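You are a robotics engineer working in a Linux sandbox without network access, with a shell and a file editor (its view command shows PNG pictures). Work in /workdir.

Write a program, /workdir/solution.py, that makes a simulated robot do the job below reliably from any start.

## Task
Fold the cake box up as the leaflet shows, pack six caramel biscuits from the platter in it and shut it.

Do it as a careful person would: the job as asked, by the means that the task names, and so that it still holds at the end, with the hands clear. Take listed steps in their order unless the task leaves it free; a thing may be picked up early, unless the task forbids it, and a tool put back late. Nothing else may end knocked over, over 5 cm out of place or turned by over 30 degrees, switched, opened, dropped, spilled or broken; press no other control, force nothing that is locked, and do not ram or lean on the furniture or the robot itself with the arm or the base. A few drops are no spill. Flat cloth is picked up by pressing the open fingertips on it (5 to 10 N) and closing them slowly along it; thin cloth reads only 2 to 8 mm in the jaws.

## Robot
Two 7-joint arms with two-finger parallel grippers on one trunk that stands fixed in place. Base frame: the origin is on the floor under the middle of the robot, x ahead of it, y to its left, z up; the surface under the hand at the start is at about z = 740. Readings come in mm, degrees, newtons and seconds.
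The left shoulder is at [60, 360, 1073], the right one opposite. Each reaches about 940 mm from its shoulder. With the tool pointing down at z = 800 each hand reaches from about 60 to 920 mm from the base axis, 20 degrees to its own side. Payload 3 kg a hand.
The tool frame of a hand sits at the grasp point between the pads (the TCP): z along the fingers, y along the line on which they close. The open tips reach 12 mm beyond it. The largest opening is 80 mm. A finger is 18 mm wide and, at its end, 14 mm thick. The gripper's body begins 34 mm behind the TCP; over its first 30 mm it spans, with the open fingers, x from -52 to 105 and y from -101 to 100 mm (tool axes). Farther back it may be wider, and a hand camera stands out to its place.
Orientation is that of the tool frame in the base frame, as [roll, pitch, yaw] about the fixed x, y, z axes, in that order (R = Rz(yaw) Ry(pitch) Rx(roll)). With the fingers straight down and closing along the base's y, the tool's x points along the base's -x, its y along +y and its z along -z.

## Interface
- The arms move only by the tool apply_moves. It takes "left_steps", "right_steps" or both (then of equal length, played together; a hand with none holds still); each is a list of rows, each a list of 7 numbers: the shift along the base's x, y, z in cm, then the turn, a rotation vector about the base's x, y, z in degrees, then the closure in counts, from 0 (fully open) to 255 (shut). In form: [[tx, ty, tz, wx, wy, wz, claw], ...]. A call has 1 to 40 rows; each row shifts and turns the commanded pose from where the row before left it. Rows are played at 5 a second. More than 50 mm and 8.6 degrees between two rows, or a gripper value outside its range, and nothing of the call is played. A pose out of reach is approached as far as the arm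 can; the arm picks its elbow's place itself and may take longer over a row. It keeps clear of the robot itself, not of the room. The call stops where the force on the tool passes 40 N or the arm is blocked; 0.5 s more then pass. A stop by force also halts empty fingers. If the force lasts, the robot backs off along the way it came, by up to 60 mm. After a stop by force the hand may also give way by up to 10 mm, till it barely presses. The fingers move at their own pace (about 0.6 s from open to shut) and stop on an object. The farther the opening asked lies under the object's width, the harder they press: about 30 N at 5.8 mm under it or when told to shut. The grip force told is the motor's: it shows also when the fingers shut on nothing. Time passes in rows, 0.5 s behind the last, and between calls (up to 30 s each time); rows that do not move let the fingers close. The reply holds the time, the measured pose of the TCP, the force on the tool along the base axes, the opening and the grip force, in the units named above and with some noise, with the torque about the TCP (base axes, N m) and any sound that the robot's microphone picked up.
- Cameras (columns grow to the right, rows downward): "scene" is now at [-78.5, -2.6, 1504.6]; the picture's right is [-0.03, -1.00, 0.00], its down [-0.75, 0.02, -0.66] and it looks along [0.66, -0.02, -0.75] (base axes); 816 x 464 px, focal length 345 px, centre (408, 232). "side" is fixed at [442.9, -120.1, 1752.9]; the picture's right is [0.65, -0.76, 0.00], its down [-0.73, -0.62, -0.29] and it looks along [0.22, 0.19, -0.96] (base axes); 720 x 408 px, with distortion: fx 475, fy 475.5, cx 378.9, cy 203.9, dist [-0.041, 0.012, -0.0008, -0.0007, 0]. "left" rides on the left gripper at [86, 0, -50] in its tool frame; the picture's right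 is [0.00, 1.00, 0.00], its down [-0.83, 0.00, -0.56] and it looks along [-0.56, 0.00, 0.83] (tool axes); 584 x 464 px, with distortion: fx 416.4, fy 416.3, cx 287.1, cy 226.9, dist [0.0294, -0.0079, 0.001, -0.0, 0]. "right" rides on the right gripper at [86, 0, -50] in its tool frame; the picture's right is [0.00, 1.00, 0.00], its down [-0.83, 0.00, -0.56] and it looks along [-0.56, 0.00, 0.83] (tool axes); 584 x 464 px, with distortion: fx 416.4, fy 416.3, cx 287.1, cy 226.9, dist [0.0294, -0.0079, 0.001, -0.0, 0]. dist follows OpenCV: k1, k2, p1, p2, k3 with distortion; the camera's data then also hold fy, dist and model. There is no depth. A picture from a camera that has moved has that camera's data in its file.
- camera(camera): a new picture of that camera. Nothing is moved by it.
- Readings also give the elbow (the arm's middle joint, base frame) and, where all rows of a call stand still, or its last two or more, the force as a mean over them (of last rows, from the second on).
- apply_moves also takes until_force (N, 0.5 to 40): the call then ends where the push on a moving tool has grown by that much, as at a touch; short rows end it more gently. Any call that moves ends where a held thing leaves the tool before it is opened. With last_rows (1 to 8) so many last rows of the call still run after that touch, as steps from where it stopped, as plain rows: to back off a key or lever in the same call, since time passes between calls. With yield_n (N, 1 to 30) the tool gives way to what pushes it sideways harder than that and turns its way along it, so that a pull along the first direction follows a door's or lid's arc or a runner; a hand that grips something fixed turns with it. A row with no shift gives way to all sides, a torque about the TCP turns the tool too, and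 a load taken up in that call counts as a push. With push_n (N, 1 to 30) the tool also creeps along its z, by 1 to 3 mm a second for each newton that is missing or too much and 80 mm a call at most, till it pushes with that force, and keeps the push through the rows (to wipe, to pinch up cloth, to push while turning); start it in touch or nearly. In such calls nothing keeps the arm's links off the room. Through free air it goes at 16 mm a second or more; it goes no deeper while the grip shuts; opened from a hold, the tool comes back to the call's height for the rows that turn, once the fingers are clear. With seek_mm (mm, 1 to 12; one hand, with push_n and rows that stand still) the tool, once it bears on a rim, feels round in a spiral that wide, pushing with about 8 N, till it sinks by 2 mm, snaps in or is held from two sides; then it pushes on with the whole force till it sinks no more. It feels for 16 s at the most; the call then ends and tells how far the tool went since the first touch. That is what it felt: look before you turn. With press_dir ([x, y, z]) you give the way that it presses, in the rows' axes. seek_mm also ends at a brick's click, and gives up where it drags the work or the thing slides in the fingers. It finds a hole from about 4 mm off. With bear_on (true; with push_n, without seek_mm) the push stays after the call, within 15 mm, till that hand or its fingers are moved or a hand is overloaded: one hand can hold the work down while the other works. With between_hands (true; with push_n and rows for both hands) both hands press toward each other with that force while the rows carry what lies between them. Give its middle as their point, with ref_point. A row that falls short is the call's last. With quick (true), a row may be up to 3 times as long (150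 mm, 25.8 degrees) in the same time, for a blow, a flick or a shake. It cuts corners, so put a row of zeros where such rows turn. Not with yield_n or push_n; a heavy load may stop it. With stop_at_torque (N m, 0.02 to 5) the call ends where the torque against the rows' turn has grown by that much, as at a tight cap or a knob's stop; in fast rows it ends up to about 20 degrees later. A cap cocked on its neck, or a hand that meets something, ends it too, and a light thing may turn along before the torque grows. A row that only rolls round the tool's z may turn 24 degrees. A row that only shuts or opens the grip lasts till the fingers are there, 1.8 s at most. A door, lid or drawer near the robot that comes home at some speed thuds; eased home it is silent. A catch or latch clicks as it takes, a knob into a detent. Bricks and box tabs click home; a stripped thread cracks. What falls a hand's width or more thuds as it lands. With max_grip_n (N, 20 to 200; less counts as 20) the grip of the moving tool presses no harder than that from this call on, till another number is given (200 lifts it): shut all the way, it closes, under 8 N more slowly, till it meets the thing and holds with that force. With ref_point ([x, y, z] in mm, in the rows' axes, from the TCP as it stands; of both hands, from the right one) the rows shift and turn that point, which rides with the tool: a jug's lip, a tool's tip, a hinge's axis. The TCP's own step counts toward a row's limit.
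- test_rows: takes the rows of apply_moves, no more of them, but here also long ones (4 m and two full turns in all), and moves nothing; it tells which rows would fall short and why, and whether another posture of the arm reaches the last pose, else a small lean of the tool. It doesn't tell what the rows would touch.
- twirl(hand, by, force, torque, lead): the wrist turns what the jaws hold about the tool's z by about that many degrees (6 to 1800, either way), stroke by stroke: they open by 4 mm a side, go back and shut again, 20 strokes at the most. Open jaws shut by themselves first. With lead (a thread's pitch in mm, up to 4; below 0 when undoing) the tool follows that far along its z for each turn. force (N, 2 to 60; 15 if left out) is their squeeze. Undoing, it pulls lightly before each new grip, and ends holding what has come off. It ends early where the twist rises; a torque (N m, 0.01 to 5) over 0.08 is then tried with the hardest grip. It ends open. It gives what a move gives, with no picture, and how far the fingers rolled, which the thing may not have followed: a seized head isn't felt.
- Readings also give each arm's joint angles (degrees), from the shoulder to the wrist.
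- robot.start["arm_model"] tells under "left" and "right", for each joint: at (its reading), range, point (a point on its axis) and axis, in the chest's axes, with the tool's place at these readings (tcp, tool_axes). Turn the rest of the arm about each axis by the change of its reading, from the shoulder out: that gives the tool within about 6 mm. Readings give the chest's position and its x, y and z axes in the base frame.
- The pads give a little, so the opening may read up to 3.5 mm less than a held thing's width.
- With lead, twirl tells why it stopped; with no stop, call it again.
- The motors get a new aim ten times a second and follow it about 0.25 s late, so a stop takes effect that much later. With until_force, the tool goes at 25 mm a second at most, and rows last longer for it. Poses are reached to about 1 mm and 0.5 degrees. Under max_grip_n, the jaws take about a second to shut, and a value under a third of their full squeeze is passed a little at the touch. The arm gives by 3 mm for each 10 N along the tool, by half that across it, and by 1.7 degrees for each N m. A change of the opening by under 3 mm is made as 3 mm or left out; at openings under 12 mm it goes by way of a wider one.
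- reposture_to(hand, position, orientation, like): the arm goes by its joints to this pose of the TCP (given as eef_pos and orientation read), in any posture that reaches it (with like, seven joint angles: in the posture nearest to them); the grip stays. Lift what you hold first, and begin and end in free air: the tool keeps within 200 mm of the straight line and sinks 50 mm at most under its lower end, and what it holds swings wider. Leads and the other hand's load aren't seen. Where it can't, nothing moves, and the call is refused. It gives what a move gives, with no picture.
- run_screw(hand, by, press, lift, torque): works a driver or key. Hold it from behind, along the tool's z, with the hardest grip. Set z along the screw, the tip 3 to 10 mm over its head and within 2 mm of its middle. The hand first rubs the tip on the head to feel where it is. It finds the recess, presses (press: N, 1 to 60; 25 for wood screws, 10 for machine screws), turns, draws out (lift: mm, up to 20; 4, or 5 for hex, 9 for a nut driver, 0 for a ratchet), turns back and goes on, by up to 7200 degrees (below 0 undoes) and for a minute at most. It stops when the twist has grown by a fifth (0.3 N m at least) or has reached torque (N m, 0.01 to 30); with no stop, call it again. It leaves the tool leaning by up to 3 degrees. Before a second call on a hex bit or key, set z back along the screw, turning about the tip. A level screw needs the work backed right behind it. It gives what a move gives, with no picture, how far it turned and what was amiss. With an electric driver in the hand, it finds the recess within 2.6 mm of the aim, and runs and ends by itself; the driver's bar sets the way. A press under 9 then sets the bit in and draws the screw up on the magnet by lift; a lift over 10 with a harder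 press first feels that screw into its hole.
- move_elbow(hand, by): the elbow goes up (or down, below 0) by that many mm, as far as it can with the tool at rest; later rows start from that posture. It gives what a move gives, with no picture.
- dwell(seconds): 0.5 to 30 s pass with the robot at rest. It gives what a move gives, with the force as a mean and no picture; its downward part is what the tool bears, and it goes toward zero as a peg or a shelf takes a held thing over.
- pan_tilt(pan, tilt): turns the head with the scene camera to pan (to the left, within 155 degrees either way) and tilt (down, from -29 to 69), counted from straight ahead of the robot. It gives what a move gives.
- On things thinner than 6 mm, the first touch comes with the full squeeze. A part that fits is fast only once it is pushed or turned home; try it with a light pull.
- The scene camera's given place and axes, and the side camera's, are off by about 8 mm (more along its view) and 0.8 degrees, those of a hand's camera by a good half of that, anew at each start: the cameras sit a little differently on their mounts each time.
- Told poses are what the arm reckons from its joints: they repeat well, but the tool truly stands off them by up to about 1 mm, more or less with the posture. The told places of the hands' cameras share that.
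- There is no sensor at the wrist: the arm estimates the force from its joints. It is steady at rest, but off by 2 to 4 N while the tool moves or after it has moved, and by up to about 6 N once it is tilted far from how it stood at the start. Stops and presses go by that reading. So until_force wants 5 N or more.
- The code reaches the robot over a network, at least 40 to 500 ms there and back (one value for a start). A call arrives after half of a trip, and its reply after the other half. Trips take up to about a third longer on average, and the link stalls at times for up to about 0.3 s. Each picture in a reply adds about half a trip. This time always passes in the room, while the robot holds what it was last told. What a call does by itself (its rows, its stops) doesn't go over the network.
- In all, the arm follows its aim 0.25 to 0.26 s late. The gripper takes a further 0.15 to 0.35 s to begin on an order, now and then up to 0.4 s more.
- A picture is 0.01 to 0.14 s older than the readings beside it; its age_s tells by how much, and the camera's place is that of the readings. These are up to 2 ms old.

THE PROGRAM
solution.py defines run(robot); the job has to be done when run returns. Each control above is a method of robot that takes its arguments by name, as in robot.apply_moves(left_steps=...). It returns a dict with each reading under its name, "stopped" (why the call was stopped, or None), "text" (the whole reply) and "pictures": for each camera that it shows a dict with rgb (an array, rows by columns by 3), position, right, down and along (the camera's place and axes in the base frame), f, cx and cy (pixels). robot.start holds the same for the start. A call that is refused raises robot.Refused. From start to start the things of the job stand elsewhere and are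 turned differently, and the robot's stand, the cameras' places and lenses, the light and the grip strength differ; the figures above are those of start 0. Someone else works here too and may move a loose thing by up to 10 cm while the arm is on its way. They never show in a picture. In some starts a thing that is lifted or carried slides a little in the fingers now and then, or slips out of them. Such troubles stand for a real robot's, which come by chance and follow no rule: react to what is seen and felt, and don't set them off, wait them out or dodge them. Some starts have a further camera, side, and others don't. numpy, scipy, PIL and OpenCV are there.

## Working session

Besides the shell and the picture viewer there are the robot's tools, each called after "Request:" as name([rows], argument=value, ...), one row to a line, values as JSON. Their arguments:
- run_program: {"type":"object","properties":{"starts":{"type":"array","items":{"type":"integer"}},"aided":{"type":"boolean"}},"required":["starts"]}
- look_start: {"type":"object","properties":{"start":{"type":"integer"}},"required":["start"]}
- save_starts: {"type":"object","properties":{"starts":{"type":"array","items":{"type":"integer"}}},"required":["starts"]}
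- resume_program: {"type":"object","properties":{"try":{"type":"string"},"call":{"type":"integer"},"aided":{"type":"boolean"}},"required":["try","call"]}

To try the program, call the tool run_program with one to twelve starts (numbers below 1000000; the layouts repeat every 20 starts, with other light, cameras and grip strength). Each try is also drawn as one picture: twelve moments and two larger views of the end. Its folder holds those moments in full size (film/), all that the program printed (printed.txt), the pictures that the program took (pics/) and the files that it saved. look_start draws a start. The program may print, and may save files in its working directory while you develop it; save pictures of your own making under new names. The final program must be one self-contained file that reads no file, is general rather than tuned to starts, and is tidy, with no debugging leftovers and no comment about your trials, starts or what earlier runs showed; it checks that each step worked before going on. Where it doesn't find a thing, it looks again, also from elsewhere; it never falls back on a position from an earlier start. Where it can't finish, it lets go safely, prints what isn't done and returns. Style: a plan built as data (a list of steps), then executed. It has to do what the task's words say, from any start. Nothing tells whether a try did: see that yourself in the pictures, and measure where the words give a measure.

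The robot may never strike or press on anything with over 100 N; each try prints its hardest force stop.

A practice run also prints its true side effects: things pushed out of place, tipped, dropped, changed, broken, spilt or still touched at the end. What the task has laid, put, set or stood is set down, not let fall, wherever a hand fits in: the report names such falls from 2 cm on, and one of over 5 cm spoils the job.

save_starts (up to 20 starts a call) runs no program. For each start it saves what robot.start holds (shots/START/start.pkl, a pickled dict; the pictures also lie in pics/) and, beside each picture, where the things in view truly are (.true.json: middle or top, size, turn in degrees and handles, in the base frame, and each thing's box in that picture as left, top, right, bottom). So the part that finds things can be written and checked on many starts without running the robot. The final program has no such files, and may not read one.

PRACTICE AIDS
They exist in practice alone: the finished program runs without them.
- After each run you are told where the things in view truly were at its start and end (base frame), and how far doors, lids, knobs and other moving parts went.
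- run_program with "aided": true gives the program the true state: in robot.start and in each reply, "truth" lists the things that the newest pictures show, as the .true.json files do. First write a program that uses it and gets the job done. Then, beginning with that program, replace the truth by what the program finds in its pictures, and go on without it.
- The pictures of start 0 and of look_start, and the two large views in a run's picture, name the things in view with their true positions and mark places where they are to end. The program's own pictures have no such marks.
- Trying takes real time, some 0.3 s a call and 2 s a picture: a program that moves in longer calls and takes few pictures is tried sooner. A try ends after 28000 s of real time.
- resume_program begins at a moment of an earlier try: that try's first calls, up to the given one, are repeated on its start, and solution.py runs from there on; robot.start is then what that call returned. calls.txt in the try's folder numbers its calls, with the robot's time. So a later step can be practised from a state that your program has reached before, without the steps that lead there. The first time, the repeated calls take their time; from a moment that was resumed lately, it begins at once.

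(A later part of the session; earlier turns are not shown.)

```bash
cd /workdir && ls && ls dev runs && wc -l dev/*.py solution.py && cat dev/lib2.py
```

```text
dev
pics
runs
shots
solution.py
start0
v
dev:
L
edges.py
layouts.py
lib0.py
lib1.py
lib2.py
reach.py
sheet.py
steps.py
vis.py

runs:
002_start0
003_start0
004_start0
005_start0
006_start0
007_start0
008_start0
009_start0
010_start0
011_start0
012_start0
013_start0
014_start0
015_start17
016_start0
017_start0
018_start0
019_start0
020_start0
021_start0
022_start0
023_start0
024_start0
025_start0
026_start0
027_start0
028_start0
029_start0
   21 dev/edges.py
   14 dev/layouts.py
   41 dev/lib0.py
  106 dev/lib1.py
  272 dev/lib2.py
   12 dev/reach.py
   16 dev/sheet.py
  244 dev/steps.py
   14 dev/vis.py
  531 solution.py
 1271 total
import math, pickle, builtins
import numpy as np
from scipy.spatial.transform import Rotation as Rot
from scipy.optimize import least_squares

HANDS = ("left", "right")
def print(*a):
    with open("log.txt", "a") as f: builtins.print(*a, file=f)
np.set_printoptions(precision=1, suppress=True, linewidth=200)

def unit(v):
    v = np.asarray(v, float)
    return v / np.linalg.norm(v)

def turn(axis, deg):
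    return Rot.from_rotvec(unit(axis) * deg, degrees=True).as_matrix()

def sin(a): return math.sin(math.radians(a))
def cos(a): return math.cos(math.radians(a))

EX, EY, EZ = np.eye(3)
DOWN = np.diag([-1.0, 1.0, -1.0])

def aim(spin, lean=0.0, toward=0.0):
    return turn([-sin(toward), cos(toward), 0], lean) @ turn(EZ, spin) @ DOWN

def corners(w):
    return np.array([[x, s * (w / 2 + y), 12.0] for x in (-9, 9) for s in (-1, 1) for y in (0, 14.5)])

def at(point, R, w, on=(0, 0, 12)):
    return (np.asarray(point, float) - R @ np.asarray(on, float), R, w)

def low(point, R, w, on=(0, 0, 12)):
    p = np.asarray(point, float) - R @ np.asarray(on, float)
    p[2] = point[2] - (corners(w) @ R.T)[:, 2].min()
    return (p, R, w)

def shift(pose, d, w=None):
    return (pose[0] + np.asarray(d, float), pose[1], pose[2] if w is None else w)

# ---- dev only: clearance model
def _boxes(w):
    h = w / 2
    return {"f+": ([-9, h, -6], [9, h + 14.5, 12]), "f-": ([-9, -h - 14.5, -6], [9, -h, 12]),
            "F+": ([-10, h, -34], [10, h + 26, -12]), "F-": ([-10, -h - 26, -34], [10, -h, -12]),
            "body": ([-21, -102, -100], [21, 102, -34]), "mid": ([-32, -45, -110], [32, 45, -60]),
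            "block": ([-52, -17, -80], [-30, 17, -45]), "cam": ([70, -22, -85], [112, 22, -36]), "stalk": ([20, -10, -100], [90, 10, -70])}
def _cloud(pose, elbow):
    p, R, w = pose
    pts, rad, name = [], [], []
    for n, (a, b) in _boxes(w).items():
        g = np.stack(np.meshgrid(*[np.linspace(a[i], b[i], max(2, int((b[i] - a[i]) / 12) + 1)) for i in range(3)]), -1).reshape(-1, 3)
        pts.append(p + g @ R.T); rad += [0] * len(g); name += [n] * len(g)
    z = R[:, 2]; F = p - 207 * z
    u = F - elbow; u = unit(u - z * (u @ z)); W = F - 88 * u; a6 = np.cross(z, u)
    S = [(p - 135 * z, 42, "w7"), (p - 170 * z, 46, "w7"), (F, 48, "w6"), (F - 25 * z, 46, "w6"), ((F + W) / 2, 50, "w6"), (W, 52, "w6"), (W + 45 * a6, 48, "w5"), (W - 45 * a6, 48, "w5")]
    S += [(W + (elbow - W) * t, 62, "fore") for t in (.15, .3, .45, .6, .8)]
    pts.append(np.array([s[0] for s in S])); rad += [s[1] for s in S]; name += [s[2] for s in S]
    return np.vstack(pts), np.array(rad), name
def clearance(A, B):
    from scipy.spatial.distance import cdist
    d = cdist(A[0], B[0]) - A[1][:, None] - B[1][None]
    i, j = np.unravel_index(d.argmin(), d.shape)
    return d[i, j], A[2][i], B[2][j]

class Arm:
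    def __init__(self, start, h):
        m = start["arm_model"][h]
        self.side = 1 if h == "left" else -1
        C, c = np.array(start["chest axes"], float).T, np.array(start["chest position"], float)
        self.q0, self.range = np.array(m["at"], float), np.array(m["range"], float)
        self.points, self.axes = np.array(m["point"]) @ C.T + c, np.array(m["axis"]) @ C.T
        self.axes /= np.linalg.norm(self.axes, axis=1)[:, None]
        self.tcp, self.tool = C @ m["tcp"] + c, C @ np.array(m["tool_axes"]).T
    def forward(self, q):
        R, t, joints, axes = np.eye(3), np.zeros(3), [], []
        for p, u, S in zip(self.points, self.axes, Rot.from_rotvec(self.axes * (q - self.q0)[:, None], degrees=True).as_matrix()):
            joints.append(R @ p + t); axes.append(R @ u)
            R, t = R @ S, t + R @ (p - S @ p)
        return R @ self.tcp + t, R @ self.tool, np.array(joints), np.array(axes)
    def swivel(self, joints):
        u = unit(joints[4] - joints[0]); out = unit(np.cross(EZ, u)); e = joints[3] - joints[0]
        return math.degrees(math.atan2(self.side * (e @ out), e @ np.cross(u, out)))
    def solve(self, p, R, out, q=None):
        lo, hi = self.range.T + [[5], [-5]]
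        if q is None:
            d = p - 207 * R[:, 2] - self.points[0]; bearing = math.degrees(math.atan2(d[1], d[0]))
            spin = split("left" if self.side > 0 else "right", R)[1]
            q = np.array([-self.side * bearing - out, 35, 1.4 * out, 120, -out, 50, self.side * (spin - bearing) + out])
        q = np.clip(q, lo, hi)
        for k in range(60):
            pq, Rq, joints, axes = self.forward(q)
            sw = self.swivel(joints)
            e = np.r_[p - pq, 5 * Rot.from_matrix(R @ Rq.T).as_rotvec(degrees=True)]
            J = np.vstack([np.radians(np.cross(axes, pq - joints)).T, 5 * axes.T])
            g = np.array([(self.swivel(self.forward(q + 0.1 * u)[2]) - sw) / 0.1 for u in np.eye(7)[:5]] + [0, 0])
            weight = 0.5 if k < 25 else 0.02
            A, b = np.vstack([J, weight * g]), np.r_[e, weight * (out - sw)]
            free = np.ones(7, bool)
            for _ in range(3):
                dq = np.zeros(7)
                dq[free] = np.linalg.solve(A[:, free].T @ A[:, free] + 0.01 * np.eye(free.sum()), A[:, free].T @ b)
                free &= ~(((q <= lo) & (dq < 0)) | ((q >= hi) & (dq > 0)))
            q = np.clip(q + dq * min(1, 15 / (np.abs(dq).max() + 1e-9)), lo, hi)
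            if np.abs(dq).max() < 0.05 and (k >= 25 or np.linalg.norm(e) < 0.2): break
        return q, np.linalg.norm(e)

class Rig:
    def __init__(self, robot):
        self.robot = robot
        self.last = robot.start
        self.O, self.B = np.zeros(3), np.eye(3)
        self.cmd = {h: self.measured(h) for h in HANDS}
        self.width = {h: min(80.0, self.last[h + "_width"] + 0.1) for h in HANDS}
        self.shots = []
        self.moved = HANDS
        self.T = {}
        self.arms = {h: Arm(robot.start if "arm_model" in robot.start else pickle.load(open("/workdir/shots/0/start.pkl", "rb")), h) for h in HANDS}
    def joints(self, h):
        return np.array(self.last[h + "_joint angles"], float)
    def swing(self, h, pose, out=25):
        p, R = self.O + self.B @ pose[0], self.B @ pose[1]
        q, miss = self.arms[h].solve(p, R, out)
        t0 = self.last["time"]
        zs = [self.arms[h].forward(self.joints(h) + (q - self.joints(h)) * t)[0][2] - 740 for t in np.linspace(0, 1, 9)]
        try:
            self.last = self.robot.reposture_to(hand=h, position=p.tolist(), orientation=Rot.from_matrix(R).as_euler("xyz", degrees=True).tolist(), like=q.tolist())
        except self.robot.Refused as e:
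            print("   REFUSED", h, p, str(e)[:200]); return False
        self.sync(h)
        d = np.abs(self.joints(h) - q).max(); e = np.linalg.norm(self.cmd[h][0] - p)
        if miss > 1 or d > 8 or e > 3 or min(zs) < min(zs[0], zs[-1]) - 15 or self.last["stopped"]:
            print(f"   swing {h} {self.last['time'] - t0:.1f}s miss {miss:.0f} e {e:.1f} dq {d:.0f} z {zs[0]:.0f} {min(zs):.0f} {zs[-1]:.0f}", q.round(), self.joints(h).round(), self.last["stopped"])
        return True
    def frame(self, x, y, yaw, z=740.0):
        self.O, self.B = np.array([x, y, z], float), turn(EZ, yaw)
    def measured(self, h):
        return (np.array(self.last[h + "_eef_pos"], float),
                Rot.from_euler("xyz", self.last[h + "_orientation"], degrees=True).as_matrix())
    def here(self, h, cmd=True):
        p, R = self.cmd[h] if cmd else self.measured(h)
        return ((p - self.O) @ self.B, self.B.T @ R, self.width[h])
    def sync(self, h):
        self.cmd[h] = self.measured(h)
    def force(self, h):
        return np.array(self.last[h + "_contact_force"]) @ self.B
    def go(self, step=40.0, ang=8.0, hold=0, tag="", **kw):
        paths = {h: kw.pop(h) for h in HANDS if h in kw}
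        paths = {h: [v] if isinstance(v, tuple) else list(v) for h, v in paths.items()}
        m = max(len(v) for v in paths.values())
        rows = {h: [] for h in paths}
        cur = dict(self.cmd); wid = dict(self.width)
        worst = (1e9,)
        for i in range(m):
            d, n = {}, 1
            old = dict(cur)
            for h, v in paths.items():
                p, R, w = v[min(i, len(v) - 1)]
                p, R = self.O + self.B @ p, self.B @ R
                dp, dw = p - cur[h][0], Rot.from_matrix(R @ cur[h][1].T).as_rotvec(degrees=True)
                d[h] = dp, dw, wid[h], w
                cur[h] = p, R; wid[h] = w
                n = max(n, math.ceil(np.linalg.norm(dp) / step - 1e-6), math.ceil(np.linalg.norm(dw) / ang - 1e-6))
            for h, (dp, dw, w0, w1) in d.items():
                for k in range(n):
                    w = w0 + (w1 - w0) * (k + 1) / n
                    rows[h].append([float(x) for x in (*(dp / n / 10), *(dw / n), np.clip(255 * (1 - w / 80), 0, 255))])
            for t in np.linspace(0, 1, min(n, 4) + 1)[1:]:
                C = [_cloud((old[h][0] + t * d[h][0], Rot.from_rotvec(t * d[h][1], degrees=True).as_matrix() @ old[h][1], wid[h]) if h in d else (*old[h], wid[h]),
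                            np.array(self.last[h + "_elbow"])) for h in HANDS]
                c = clearance(*C)
                if c[0] < worst[0]: worst = (*c, i)
        for h in rows:
            rows[h] += [[0.0] * 6 + [rows[h][-1][6]]] * hold
        total = len(next(iter(rows.values())))
        for k in range(0, total, 40):
            self.last = self.robot.apply_moves(**{h + "_steps": r[k:k + 40] for h, r in rows.items()}, **kw)
            if self.last["stopped"]:
                break
        self.moved = list(paths)
        for h in paths:
            self.cmd[h] = cur[h]; self.width[h] = wid[h]
        self.log(tag + (f" CLEAR {worst[0]:.0f} {worst[1]}/{worst[2]}@{worst[3]}" if worst[0] < 20 else ""))
        if "out of reach" in self.last["text"] and max(np.linalg.norm(self.measured(h)[0] - cur[h][0]) for h in paths) > 20: raise SystemExit
        for h in paths:
            if self.last["stopped"] or "push_n" in kw or (np.linalg.norm(self.measured(h)[0] - cur[h][0]) > 2.5 and np.linalg.norm(self.last[h + "_contact_force"]) < 3.5): self.sync(h)
        return self.last
    def log(self, tag):
        extra = [l for l in self.last["text"].split("\n") if l.strip() and not l.startswith(("stops so far", "time", "left_", "right_", "chest", "head", "left joints", "right joints")) and "as much as was" not in l]
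        if not tag and not extra: return
        s = f"[{self.last['time']:.0f}] {tag}:"
        for h in self.moved:
            p, R, _ = self.here(h, False)
            e = (self.measured(h)[0] - self.cmd[h][0]) @ self.B
            ea = np.linalg.norm(Rot.from_matrix(self.measured(h)[1] @ self.cmd[h][1].T).as_rotvec(degrees=True))
            f = lambda v, k=0: "(" + ",".join(f"{x:.{k}f}" for x in v) + ")"
            s += f" {h[0].upper()}{f(p + R[:, 2] * 12)} e{f(e, 1)}/{ea:.1f} F{f(self.force(h))} w{self.last[h + '_width']:.0f} s{self.arms[h].swivel(self.arms[h].forward(self.joints(h))[2]):.0f}"
        print(s, [e[:150] for e in extra] or "")
    def snap(self, cam="side", tag="", quiet=False):
        r = self.robot.camera(camera=cam)
        self.shots.append((tag, cam, r["pictures"][cam], r.get("truth")))
        pickle.dump(self.shots, open("shots.pkl", "wb"))
        T = {t["name"].replace("cake box ", ""): t for t in r.get("truth") or []}
        self.T.update(T)
        if not quiet: self.tell(T, tag)
        return T
    def tell(self, T, tag):
        short = lambda n: n.replace("left ", "n.").replace("right ", "f.")
        b = T.get("cake box")
        print("   ", tag, "|", "; ".join(short(n) + f" {t['now']:.0f}" for n, t in sorted(T.items()) if "now" in t and abs(t["now"]) > 2.4),
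              "| box", (b["centre"], b["yaw"], b["tilt"]) if b else None)
    def look(self, tag, want=(), cams=("scene", "side", "left", "right")):
        T = {}
        for cam in cams:
            T.update(self.snap(cam, tag, True))
            if all(w in T for w in want): break
        self.tell(T, tag + "".join(" ?" + w for w in want if w not in T))
        return T

def pad(point, R, w, toward, up=0.0):
    """the pad that faces `toward` touches point, `up` mm from its tip"""
    s = -1 if R[:, 1] @ np.asarray(toward, float) > 0 else 1
    return at(point, R, w, (0, s * w / 2, 12 - up))

SHOULDER = {"left": np.array([60, 360, 1073.0]), "right": np.array([60, -360, 1073.0])}
def press(a, h, point, R, w, depth=7.0, tag="hold"):
    """come down on the card at point and bear on it"""
    P = low([point[0], point[1], point[2] if len(point) > 2 else 3.0], R, w)
    u = (SHOULDER[h] - a.O) @ a.B - P[0]; u[2] = 0; u = unit(u)
    a.go(**{h: shift(P, [0, 0, 8])})
    a.go(**{h: [P, shift(P, u * depth / 3 - EZ * depth)]}, step=4, hold=1, tag=tag)
    return P

def split(h, R):
    """(swing rotation vector, spin) of an orientation"""
    up = -R[:, 2]
    ax = np.cross(EZ, up); n = np.linalg.norm(ax)
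    swing = ax / n * math.degrees(math.atan2(n, up[2])) if n > 1e-9 else np.zeros(3)
    S = Rot.from_rotvec(-swing, degrees=True).as_matrix() @ R @ DOWN
    mid = -73 if h == "left" else 73
    return swing, (math.degrees(math.atan2(S[1, 0], S[0, 0])) - mid + 180) % 360 - 180 + mid

def between(h, P, Q, n=4):
    (s0, t0), (s1, t1) = split(h, P[1]), split(h, Q[1])
    return [(P[0] + (Q[0] - P[0]) * t, Rot.from_rotvec(s0 + (s1 - s0) * t, degrees=True).as_matrix() @ aim(t0 + (t1 - t0) * t), P[2] + (Q[2] - P[2]) * t) for t in np.arange(1, n + 1) / n]

def fly(a, z=120, tag="", out=25, **to):
    """up to height z, across, down to the poses"""
    ups = {h: shift(a.here(h), EZ * (z - a.here(h)[0][2])) for h in to if a.here(h)[0][2] < z - 5}
    if ups: a.go(**ups)
    paths = {}
    for h, Q in to.items():
        Q1 = shift(Q, EZ * max(0, z - Q[0][2]))
        paths[h] = [Q1, Q] if a.swing(h, Q1, out) else between(h, a.here(h), Q1) + [Q]
    if any(abs(a.width[h] - Q[2]) > 2 for h, Q in to.items()):
        a.go(**{h: v[0] for h, v in paths.items()}, hold=2)
    a.go(tag=tag, **paths)

def tilted(spin, x=0.0, y=0.0):
    """body leans x degrees toward +X and y degrees toward +Y"""
    return turn(EY, x) @ turn(EX, -y) @ aim(spin)

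def reframe(a, tag, want=()):
    T = a.look(tag, ["cake box", *want])
    b = T.get("cake box")
    if b: a.frame(*b["centre"][:2], b["yaw"])
    return T

def bear(a, h, point, R, w, depth):
    P = low([point[0], point[1], 3.0], R, w)
    u = (SHOULDER[h] - a.O) @ a.B - P[0]; u[2] = 0
    return shift(P, unit(u) * depth / 3 - EZ * depth)
```

```bash
cd /workdir && cat dev/steps.py && tail -60 solution.py
```

```text
def drag(a, x, y, yaw=0):
    for i in range(4):
        reframe(a, "drag")
        cur = (*a.O[:2], math.degrees(math.atan2(a.B[1, 0], a.B[0, 0])))
        if abs(cur[0] - x) < 4 and abs(cur[1] - y) < 10 and abs(cur[2] - yaw) < 1.5: return
        spots = {"left": ([0, 260], tilted(0, 20, 0)), "right": ([0, -120], tilted(0, -15, -8))}
        fly(a, **{h: low([*p, 12], R, 0) for h, (p, R) in spots.items()})
        a.go(step=4, **{h: bear(a, h, p, R, 0, 3.5) for h, (p, R) in spots.items()}, tag="touch")
        held = {h: a.here(h) for h in HANDS}
        O, B = a.O, a.B
        g = 1.15
        paths = {h: [] for h in HANDS}
        for t in np.linspace(0, g, 6)[1:]:
            Bt = turn(EZ, cur[2] + (yaw - cur[2]) * t); Ot = np.array([cur[0] + (x - cur[0]) * t, cur[1] + (y - cur[1]) * t, 740])
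            for h, (p, R, w) in held.items():
                paths[h].append(((Ot + Bt @ p - O) @ B, B.T @ Bt @ R, w))
        a.go(step=8, **paths, tag="drag")
        a.go(left=shift(a.here("left"), [0, 0, 100]), right=shift(a.here("right"), [0, 0, 100]))

def tilt_far(a, top=60):
    Rh = tilted(-180, 20, 0); spot = [106, 60]; Y = -65
    def hook(t, r=213):
        R = tilted(180, -45 - max(0, t) / 3)
        return at([89.4 - r * cos(t), Y, r * sin(t)], R, 0, (9, 0, 12))
    fly(a, left=low([*spot, 12], Rh, 0), right=shift(hook(-4), [-35, 0, 0]))
    down = bear(a, "left", spot, Rh, 0, 6)
    a.go(left=down, right=hook(-4), step=5, tag="pin far")
    a.go(right=[hook(t) for t in range(-4, top + 1, 4)], hold=8, tag="tilt")
    a.look("tilt", ["right side"])
    ts = np.linspace(top, -4, 17)
    a.go(right=[hook(t) for t in ts], left=[bear(a, "left", spot, Rh, 0, np.interp(t, [35, 50], [1.5, 6])) if t > 35 else shift(bear(a, "left", spot, Rh, 0, 1.5), EZ * 25 * math.tan(math.radians(35 - max(t, 0)))) for t in ts], tag="lower")
    a.go(left=shift(a.here("left"), [0, 0, 60]))

def sweep(hinge, out, f, R, length=48.1, floor=1.5):
    """pose of the shut hand that has folded a flap to f degrees; out: the flat flap's direction"""
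    out = np.asarray(out, float)
    n = -out * sin(f) + EZ * cos(f); d = out * cos(f) + EZ * sin(f)
    h = np.asarray(hinge, float) - 1.5 * n
    t = R[:, 2]
    C = corners(0) @ R.T - 12 * t
    if t @ n < 0:
        tip = h + length * d + 12 * t - 9 * R[:, 0]
    else:
        tip = h + (length - 12) * d - n * (C @ n).max()
    if floor is not None:
        tip = tip - t * max(0, floor - tip[2] - C[:, 2].min()) / -t[2]
    return at(tip, R, 0)

def hold(a, h, spot, R, force=18, w=0):
    f0 = a.force(h)[2]; depth = force / 3
    for i in range(4):
        a.go(**{h: bear(a, h, spot, R, w, depth)}, step=4, hold=1)
        lack = force - (a.force(h)[2] - f0)
        if abs(lack) < 2.5: break
        depth += np.clip(lack / 2.4, -3, 5)
    a.log("hold")

def side_pass(a, s, f0, top, wait=0):
    holder, worker = ("left", "right") if s < 0 else ("right", "left")
    sy = 1 if holder == "left" else -1
    Rh = tilted(-180 if s < 0 else 0, 0, 12 * sy); spot = [-s * (40 if top > 90 else 0), sy * 40]
    lean = 0 if top < 90 else -10 * sy
    Rw = tilted(180, -45, lean) if s < 0 else tilted(0, 40, lean)
    arc = lambda f: sweep([s * 89.4, -sy * 40, 1.5], [s, 0, 0], f, Rw, floor=None if s < 0 else 1.5)
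    fly(a, **{holder: low([*spot, 12], Rh, 0), worker: shift(arc(f0), [s * 25, 0, 0])})
    hold(a, holder, spot, Rh)
    a.go(**{worker: arc(f0)}, step=8, tag="under")
    a.go(**{worker: [arc(f) for f in np.linspace(f0, top, int((top - f0) / 6))]}, hold=4, tag="top")
    if wait: a.robot.dwell(seconds=wait)
    a.look("top", ["left side" if s < 0 else "right side"])
    a.go(**{worker: [arc(f) for f in np.linspace(top, top * 0.42, 8)]})
    a.go(**{worker: [shift(a.here(worker), [s * 15, 0, 0]), shift(a.here(worker), [s * 15, 0, 60])], holder: [a.here(holder), shift(a.here(holder), [0, 0, 90])]})
    reframe(a, "rest", ["left side" if s < 0 else "right side"])

def ear_in(a, s, e, top=150, wait=8):
    """s: side (+1 far), e: end (+1 back)"""
    worker = "right" if e < 0 else "left"
    def at_angle(f):
        d = np.array([-s * sin(f), e * cos(f), 0]); n = np.array([s * cos(f), e * sin(f), 0])
        g = np.clip(f, 0, 90)
        R = aim(-e * (90 + s * (90 - g)), float(np.interp(f, [60, 100], [10, 0])), math.degrees(math.atan2(n[1], n[0])))
        k = 1 if R[:, 1] @ (d if f < 90 else -s * EX) > 0 else -1
        j = -1 if R[:, 0] @ (n if f < 90 else e * EY) > 0 else 1
        return at(np.array([s * 91, e * 91, 13]) + 34 * d + 1.5 * n, R, 64, (9 * j, k * 32, 12))
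    name = ("left" if s < 0 else "right") + (" front" if e < 0 else " back") + " ear"
    fly(a, **{worker: shift(at_angle(0), [s * 16, 0, 0])})
    a.go(**{worker: [at_angle(f) for f in np.linspace(0, top, 21)]}, hold=2, tag="ear top")
    if wait: a.robot.dwell(seconds=wait)
    a.look("top", [name], (worker, "scene", "side"))
    a.go(**{worker: [at_angle(f) for f in np.linspace(top, 100, 7)] + [shift(at_angle(100), [0, 0, 60])]})
    reframe(a, "rest", [name])

def hold_flat(a, h):
    spot, R = ([0, 158], tilted(0, 12, 0)) if h == "left" else ([0, -150], tilted(0, 12, 0))
    w = 80 if h == "left" else 60
    fly(a, **{h: low([*spot, 12], R, w)})
    hold(a, h, spot, R, 16, w)

def away(a, *hands):
    fly(a, z=130, **{h: low([60, 380 if h == "left" else -430, 200], aim(0), a.width[h]) for h in hands})


def hold_base(a, spot=(38, 45), force=20):
    R = tilted(-180, 0, -12); k = 1 if R[1, 1] < 0 else -1
    p = np.array([*spot, 0]) - R @ np.array([0, k * 47, 0])
    fly(a, left=low([p[0], p[1], 12], R, 80))
    hold(a, "left", p[:2], R, force, 80)

def front_hook(a, top=70):
    R = tilted(180, -45, 0)
    def hook(f, r=82):
        return at([-85 + 8, -94.6 - r * cos(f), r * sin(f) - 8], R, 0, (9, -14.5, 12))
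    fly(a, right=shift(hook(-4), [-30, 0, 0]))
    a.go(right=hook(-4), step=8, tag="under")
    a.go(right=[hook(f) for f in np.linspace(-4, top, 13)], hold=5, tag="hook top")
    a.look("top", ["front wall"])
    a.go(right=[hook(f) for f in np.linspace(top, 24, 7)] + [shift(hook(24), [-30, 0, 0])])
    a.go(right=shift(a.here("right"), [0, 0, 80]))
    reframe(a, "rest", ["front wall"])

def front_roll(a, X=-10, w=36):
    def rise(f):
        R = tilted(0, 0, -25)
        d = np.array([0, -cos(f), sin(f)]); n = np.array([0, -sin(f), -cos(f)])
        tip = np.array([X, -94.6, 1.5]) + 104 * d + 1.5 * n
        return at(tip + 12 * (R[:, 2] if f < 65 else -d), R, w, (0, w / 2 + 14.5, 12))
    def over(f):
        R = tilted(0, 0, -float(np.interp(f, [20, 90], [25, 0])))
        d = np.array([0, sin(f), cos(f)]); n = np.array([0, -cos(f), sin(f)])
        p = np.array([X, -94.6, 50.3]) + 43 * d + 1.5 * n + n * max(0, 14.5 * (R[:, 1] @ n))
        return at(p, R, w, (0, w / 2 + 14.5, 12))
    R = tilted(0)
    fly(a, z=130, right=shift(rise(26), [0, -15, 0]))
    a.go(right=[rise(f) for f in np.linspace(26, 90, 10)], hold=2, tag="wall up")
    a.look("up", ["front wall", "wall top", "inner wall"])
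    a.go(right=[over(f) for f in np.linspace(0, 90, 13)], hold=2, tag="over")
    a.look("over", ["front wall", "wall top", "inner wall"])
    a.go(right=[at([X, -83.5, 30], R, w), at([X, -85, 15], R, w)], step=5, hold=2, tag="down")
    a.look("down", ["front wall", "wall top", "inner wall"])
    for ww, y in ((28, -85), (20, -87), (13, -90), (7, -91)):
        a.go(right=at([X, y, 15], R, ww), hold=3, tag=f"pinch {ww}")
        print(a.last["right_gripper_force"])
        a.look("pinch", ["front wall", "wall top", "inner wall"])
    a.go(right=at([X, -91, 15], R, 30), hold=4)
    a.go(right=at([X, -91, 110], R, 30))
    reframe(a, "rest", ["front wall", "wall top", "inner wall"])


def grip_side(a, h, s, Y=50, lean=12, grip=0, z=16, press=2, w=44):
    sy = 1 if h == "left" else -1
    R = tilted(-90 * sy, 0, lean * sy)
    P = at([s * 89.4, Y, z], R, w)
    fly(a, **{h: P})
    a.go(**{h: shift(P, [0, 0, 0], grip)}, hold=4, tag="grip side")
    if press: a.go(**{h: shift(P, [0, 0, -press], grip)}, tag="press")

def let_go(a, h, w=30, up=90):
    a.go(**{h: shift(a.here(h), [0, 0, 0], w)}, hold=3)
    a.go(**{h: shift(a.here(h), [0, 0, up], w)})


def seat(a, X=-10):
    R = tilted(0, -10, -8)
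    a.go(right=shift(a.here("right"), [0, 0, 0], 0), hold=3)
    a.go(right=low([X, -98, 58], R, 0))
    a.go(right=low([X, -98, 46], R, 0), step=3, hold=3, tag="seat")
    a.look("seat", ["wall top", "inner wall"])
    a.go(right=low([X, -110, 80], R, 0))

def carry(a, h, x, y, yaw):
    p, R, w = a.here(h); p = shift((p, R, w), [0, 0, 3])[0]
    O, B = a.O, a.B
    y0 = math.degrees(math.atan2(B[1, 0], B[0, 0]))
    path = []
    for t in np.linspace(0, 1, 13):
        Bt = turn(EZ, y0 + (yaw - y0) * t); Ot = O + (np.array([x, y, 740]) - O) * t
        path.append(((Ot + Bt @ p - O) @ B, B.T @ Bt @ R, w))
    a.go(**{h: path}, step=15, ang=4, tag="carry")
    a.frame(x, y, yaw)

def pusher(out, lean, side=(0, 0, 0), flip=0):
    """shut hand leaning outward by lean, its narrow face along the hinge; side: a lean vector (degrees) along the hinge"""
    out = np.asarray(out, float); side = np.asarray(side, float)
    R = aim(math.degrees(math.atan2(out[1], out[0])) + flip)
    if side.any(): R = turn(np.cross(EZ, side), np.linalg.norm(side)) @ R
    return turn(np.cross(EZ, out), lean) @ R

def lid_up(a, top=98, wait=0):
    R = pusher(EY, 42, -15 * EX)
    arc = lambda f: sweep([-40, 94.6, 1.5], EY, f, R, length=267, floor=None)
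    fly(a, right=shift(arc(-4), [0, 22, 0]))
    a.go(right=arc(-4), step=8, tag="under")
    a.go(right=[arc(f) for f in np.linspace(-4, top, 27)], hold=4, tag="lid top")
    if wait: a.robot.dwell(seconds=wait)
    a.look("top", ["back wall", "lid"])
    a.go(right=[arc(f) for f in np.linspace(top, 20, 17)] + [shift(arc(20), [0, 35, 0]), shift(arc(20), [0, 35, 130])])
    reframe(a, "rest", ["back wall", "lid"])


def lid_flap(a, which, top=176, wait=5):
    if which == "flap":
        worker, holder, name = "right", "left", "lid flap"
        R, hinge, out, elbow = pusher(EY, 40, -15 * EX), [-35, 321.5, 1.5], EY, 25
        spot, Rh = [35, 198], tilted(90, 10, 0)
    else:
        s = which
        worker, holder = ("left", "right") if s > 0 else ("right", "left")
        name = ("right" if s > 0 else "left") + " lid wing"
        R, hinge, out, elbow = pusher(s * EX, 35), [s * 84.5, 278, 1.5], s * EX, 50
        spot, Rh = [-s * 22, 198], tilted(0 if s > 0 else -180, -s * 16, -3)
    arc = lambda f: sweep(hinge, out, f, R, length=40, floor=None)
    fly(a, z=100, out=elbow, **{worker: shift(arc(-8), out * 16 + 100 * EZ)})
    fly(a, z=130, out=40, **{holder: low([*spot, 12], Rh, 0)})
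    hold(a, holder, spot, Rh, 24)
    a.go(**{worker: shift(arc(-8), out * 16)})
    a.go(**{worker: arc(-8)}, step=8, tag="under")
    a.go(**{worker: [arc(f) for f in np.linspace(-8, top, 28)]}, hold=4, tag="top")
    if wait: a.robot.dwell(seconds=wait)
    a.look("top", [name])
    a.go(**{worker: [arc(f) for f in np.linspace(top, 80, 12)] + [shift(arc(80), out * 10 + 60 * EZ)]})
    a.go(**{holder: shift(a.here(holder), [0, 0, 90])})
    reframe(a, "rest", [name])


def lid_close(a):
    R = pusher(EY, 35, -6 * EX)
    wall = lambda f: sweep([-10, 94.6, 1.5], EY, f, R, length=228, floor=None)
    lid = lambda f: sweep([-10, 94.6, 51], EY, f, R, length=178)
    names = ["lid", "lid flap", "left lid wing", "right lid wing", "back wall"]
    fly(a, z=130, out=45, left=shift(wall(-1.2), [0, 18, 0]))
    a.go(left=wall(-1.2), step=8, tag="under")
    a.go(left=[wall(f) for f in np.linspace(-1.2, 90, 20)] + [lid(f) for f in range(95, 116, 5)], tag="up")
    a.look("115", names)
    let_go(a, "right", 24, 60)
    a.go(right=shift(a.here("right"), [0, -170, 30]))
    for f0, f1 in ((115, 140), (140, 160), (160, 170), (170, 181)):
        a.go(left=[lid(f) for f in np.linspace(f0, f1, 6)[1:]], hold=1, tag=str(f1))
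        a.look(str(f1), names)
    a.robot.dwell(seconds=5)
    a.go(left=shift(a.here("left"), [0, 0, 100]), step=15, tag="off")
    a.look("off", names)
    a.robot.dwell(seconds=20)
    a.look("later", names)

def lid_flap(a, which, top=176, wait=5):
    if which == "flap":
        worker, holder, name = "right", "left", "lid flap"
        R, hinge, out, elbow = pusher(EY, 40, -15 * EX), [-35, 321.5, 1.5], EY, 25
        spot, Rh = [35, 198], tilted(90, 10, 0)
    else:
        s = which
        worker, holder = ("left", "right") if s > 0 else ("right", "left")
        name = ("right" if s > 0 else "left") + " lid wing"
        R, hinge, out, elbow = pusher(s * EX, 35), [s * 84.5, 278, 1.5], s * EX, 50
        spot, Rh = [-s * 22, 198], tilted(0 if s > 0 else -180, -s * 16, -3)
    arc = lambda f: sweep(hinge, out, f, R, length=40, floor=None)
    fly(a, z=100, out=elbow, **{worker: shift(arc(-8), out * 16 + 100 * EZ)})
    fly(a, z=130, out=40, **{holder: low([*spot, 12], Rh, 0)})
    hold(a, holder, spot, Rh, 24)
    a.go(**{worker: shift(arc(-8), out * 16)})
    a.go(**{worker: arc(-8)}, step=8, tag="under")
    a.go(**{worker: [arc(f) for f in np.linspace(-8, top, 28)]}, hold=4, tag="top")
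    if wait: a.robot.dwell(seconds=wait)
    a.look("top", [name])
    a.go(**{worker: [arc(f) for f in np.linspace(top, 80, 12)] + [shift(arc(80), out * 10 + 60 * EZ)]})
    a.go(**{holder: shift(a.here(holder), [0, 0, 90])})
    reframe(a, "rest", [name])


def lid_close(a):
    R = pusher(EY, 35, -6 * EX)
    wall = lambda f: sweep([-10, 94.6, 1.5], EY, f, R, length=228, floor=None)
    lid = lambda f: sweep([-10, 94.6, 51], EY, f, R, length=178)
    names = ["lid", "lid flap", "left lid wing", "right lid wing", "back wall"]
    fly(a, z=130, out=45, left=shift(wall(-1.2), [0, 18, 0]))
    a.go(left=wall(-1.2), step=8, tag="under")
    a.go(left=[wall(f) for f in np.linspace(-1.2, 90, 20)] + [lid(f) for f in range(95, 116, 5)], tag="up")
    a.look("115", names)
    let_go(a, "right", 24, 60)
    a.go(right=shift(a.here("right"), [0, -170, 30]))
    for f0, f1 in ((115, 140), (140, 160), (160, 170), (170, 181)):
        a.go(left=[lid(f) for f in np.linspace(f0, f1, 6)[1:]], hold=1, tag=str(f1))
        a.look(str(f1), names)
    a.robot.dwell(seconds=5)
    a.go(left=shift(a.here("left"), [0, 0, 100]), step=15, tag="off")
    a.look("off", names)
    a.robot.dwell(seconds=20)
    a.look("later", names)

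def run(robot):
    a = Rig(robot)
    a.frame(645, 230, 90)
    a.width["left"] = 0
    try:
        carry(a, "left", 490, 200, 25)
        carry(a, "left", 490, 170, 25)
        a.go(left=shift(a.here("left"), [0, 0, -5]))
        let_go(a, "left")
        fly(a, z=200, left=low([60, 330, 200], aim(-30), 0))
        reframe(a, "carried")
        grip_side(a, "right", -1, Y=-50, press=3)
        lid_close(a)
    except SystemExit: pass
```

Request:
resume_program(try="029_start0", call=244, aided=true)

```text
start 0: the program ran to its end; ended at 588 s after 51 calls; force stops 0; side effects: cake box lid is still touched; picture: runs/030_start0/film.png
truly, at the start (base frame, mm): cake box middle [527.0, 110.0, 741.0], turned -3.0 degrees; caramel biscuit middle [764.0, -233.0, 758.0], turned 82.0 degrees; cake box inside top [527.0, 112.0, 743.0], turned -3.0 degrees; caramel biscuit middle [775.0, -158.0, 758.0], turned 122.0 degrees; caramel biscuit middle [687.0, -223.0, 758.0], turned 162.0 degrees; caramel biscuit middle [698.0, -147.0, 758.0], turned -158.0 degrees; caramel biscuit middle [610.0, -212.0, 758.0], turned -118.0 degrees; caramel biscuit middle [621.0, -136.0, 758.0], turned -78.0 degrees; cake box right back ear middle [648.0, 222.0, 741.0], turned to 0.0 degrees (shut 90.0, open 0.0); cake box right side middle [641.0, 103.0, 741.0], turned to 0.0 degrees (shut 90.0, open 0.0); cake box right lid wing middle [645.0, 340.0, 741.0], turned to 0.0 degrees (shut 90.0, open 0.0); cake box back wall middle [534.0, 229.0, 741.0], turned to -0.0 degrees (shut 90.0, open 0.0); cake box lid middle [541.0, 343.0, 741.0], turned to 0.0 degrees (shut 90.0, open 0.0); cake box inner wall middle [516.0, -64.0, 741.0], turned to 0.0 degrees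 (shut 90.0, open 0.0); cake box leaflet middle [947.0, 155.0, 873.0], turned -84.0 degrees; cake box wall top middle [518.0, -37.0, 741.0], turned to -0.0 degrees (shut 90.0, open 0.0)
truly, at the end (base frame, mm): cake box middle [515.0, 125.0, 741.0], turned 29.0 degrees; caramel biscuit middle [764.0, -233.0, 758.0], turned 82.0 degrees; caramel biscuit middle [775.0, -158.0, 758.0], turned 122.0 degrees; caramel biscuit middle [687.0, -223.0, 758.0], turned 162.0 degrees; caramel biscuit middle [698.0, -147.0, 758.0], turned -158.0 degrees; caramel biscuit middle [610.0, -212.0, 758.0], turned -118.0 degrees; caramel biscuit middle [621.0, -136.0, 758.0], turned -78.0 degrees; cake box lid flap middle [537.0, 85.0, 887.0], turned to 99.3 degrees (shut 90.0, open 0.0); cake box lid middle [499.0, 154.0, 847.0], turned to 59.9 degrees (shut 90.0, open 0.0); cake box left lid wing middle [434.0, 102.0, 835.0], turned to 97.7 degrees (shut 90.0, open 0.0); cake box right lid wing middle [577.0, 181.0, 835.0], turned to 100.9 degrees (shut 90.0, open 0.0); cake box wall top middle [559.0, 44.0, 791.0], turned to 80.4 degrees (shut 90.0, open 0.0); cake box front wall middle [561.0, 42.0, 766.0], turned to 89.5 degrees (shut 90.0, open 0.0); cake box inner wall middle [558.0, 48.0, 768.0], turned to 98.6 degrees (shut 90.0, open 0.0); cake box left side middle [437.0, 81.0, 766.0], turned to 89.8 degrees (shut 90.0, open 0.0); cake box right side middle [594.0, 168.0, 766.0], turned to 89.7 degrees (shut 90.0, open 0.0)
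truly, parts that move: cake box right back ear turns from 90 (shut) to 0 (open) degrees: 0 at the start, 0 to 85.8 on the way, 85.7 at the end; cake box right side turns from 90 (shut) to 0 (open) degrees: 0 at the start, 0 to 89.9 on the way, 89.7 at the end; cake box right lid wing turns from 90 (shut) to 0 (open) degrees: 0 at the start, 0 to 170.7 on the way, 100.9 at the end; cake box back wall turns from 90 (shut) to 0 (open) degrees: -0 at the start, -0 to 90.5 on the way, 80.3 at the end; cake box lid turns from 90 (shut) to 0 (open) degrees: 0 at the start, -1.3 to 90.7 on the way, 59.9 at the end; cake box inner wall turns from 90 (shut) to 0 (open) degrees: 0 at the start, 0 to 98.7 on the way, 98.6 at the end; cake box wall top turns from 90 (shut) to 0 (open) degrees: -0 at the start, -0 to 80.4 on the way, 80.4 at the end; cake box left lid wing turns from 90 (shut) to 0 (open) degrees: 97.9 at the start, 97.7 to 97.9 on the way, 97.7 at the end
```

```bash
cd /workdir && dev/L 300; tail -55 runs/030_start0/calls.txt | cut -c1-200
```

```text
[506] carry: L(26,82,19) e(-0.1,-0.5,0.3)/0.3 F(1,-2,-0) w3 s37 
[510] carry: L(77,-7,22) e(0.5,-0.3,0.4)/0.2 F(0,2,-0) w3 s37 
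    carried | n.lid wing 98; lid flap 100; f.back ear 86; f.lid wing 101; wall top 80 | box ([491.0, 170.0, 741.0], 25.0, 0)
[529] grip side: R(-90,-50,17) e(-0.9,-0.3,0.6)/0.2 F(0,-1,0) w3 s25 
[530] press: R(-90,-50,16) e(-0.6,-0.2,3.5)/0.3 F(-2,-1,8) w3 s25 
   swing left 4.2s miss 10 e 0.4 dq 7 z 212 125 125 [-105.   30.   54.  145. -159.  -28. -136.] [ -99.   27.   46.  144. -153.  -32. -142.] None
[537] under: L(-9,322,-20) e(0.2,-0.8,-0.3)/0.5 F(3,2,2) w0 s25 
[543] up: L(-9,31,204) e(0.7,0.1,-0.5)/0.5 F(2,2,0) w0 s13 
    115 ?back wall | front wall 90; inner wall 99; n.back ear 90; n.lid wing 98; n.side 90; lid 24; lid flap 99; f.lid wing 101; wall top 80 | box ([491.0, 169.0, 742.0], 25.0, 0)
[550] 140: L(-9,-30,160) e(1.0,0.0,-0.2)/0.5 F(2,2,2) w0 s18 
    140 | back wall 90; front wall 90; inner wall 99; n.lid wing 98; lid 36; lid flap 99; f.lid wing 101; wall top 80 | box ([514.0, 128.0, 741.0], 28.0, 0)
[552] 160: L(-9,-60,112) e(0.9,-0.0,-0.5)/0.5 F(3,1,2) w0 s24 
    160 | back wall 90; front wall 90; inner wall 99; n.lid wing 98; n.side 90; lid 60; lid flap 99; f.lid wing 101; wall top 80 | box ([515.0, 127.0, 741.0], 28.0, 0)
[555] 170: L(-9,-68,86) e(0.8,-0.2,-0.2)/0.5 F(1,1,2) w0 s28 
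    170 ?right lid wing | back wall 90; front wall 90; inner wall 99; n.lid wing 98; n.side 90; lid 75; lid flap 99; f.side 90; wall top 80 | box ([515.0, 127.0, 741.0], 28.0, 0)
[557] 181: L(-9,-72,56) e(0.7,-0.1,0.2)/0.5 F(2,1,2) w0 s32 
    181 ?right lid wing | back wall 90; front wall 90; inner wall 99; n.lid wing 98; n.side 90; lid 91; lid flap 99; f.side 90; wall top 80 | box ([514.0, 127.0, 741.0], 28.0, 0)
[566] off: L(-9,-71,156) e(0.5,0.0,0.0)/0.5 F(2,1,0) w0 s15 
    off | back wall 80; front wall 90; inner wall 99; n.lid wing 98; n.side 90; lid 60; lid flap 99; f.lid wing 101; f.side 90; wall top 80 | box ([515.0, 125.0, 741.0], 29.0, 0)
    later ?back wall | front wall 90; inner wall 99; n.lid wing 98; n.side 90; lid 60; lid flap 99; f.lid wing 101; f.side 90; wall top 80 | box ([515.0, 125.0, 741.0], 29.0, 0)
241 495.9 s reposture_to
242 497.3 s apply_moves
243 498.7 s apply_moves
244 500.7 s apply_moves
245 506.5 s apply_moves
246 509.8 s apply_moves
247 510.6 s apply_moves
248 512.5 s apply_moves
249 513.7 s apply_moves
250 514.9 s apply_moves
251 517.9 s reposture_to
252 519.1 s apply_moves
253 520.2 s apply_moves
254 520.3 s camera
255 523.5 s reposture_to
256 524.8 s apply_moves
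257 526.2 s apply_moves
258 529.0 s apply_moves
259 529.9 s apply_moves
260 534.1 s reposture_to
261 535.8 s apply_moves
262 537.0 s apply_moves
263 542.8 s apply_moves
264 542.9 s camera
265 543.1 s camera
266 543.3 s camera
267 543.4 s camera
268 545.8 s apply_moves
269 546.9 s apply_moves
270 548.6 s apply_moves
271 550.4 s apply_moves
272 550.5 s camera
273 552.4 s apply_moves
274 552.5 s camera
275 552.7 s camera
276 554.6 s apply_moves
277 554.8 s camera
278 554.9 s camera
279 555.1 s camera
280 555.3 s camera
281 557.2 s apply_moves
282 557.3 s camera
283 557.5 s camera
284 557.7 s camera
285 557.8 s camera
286 563.5 s dwell
287 565.5 s apply_moves
288 565.7 s camera
289 565.8 s camera
290 566.0 s camera
291 586.8 s dwell
292 586.9 s camera
293 587.1 s camera
294 587.3 s camera
295 587.5 s camera
```

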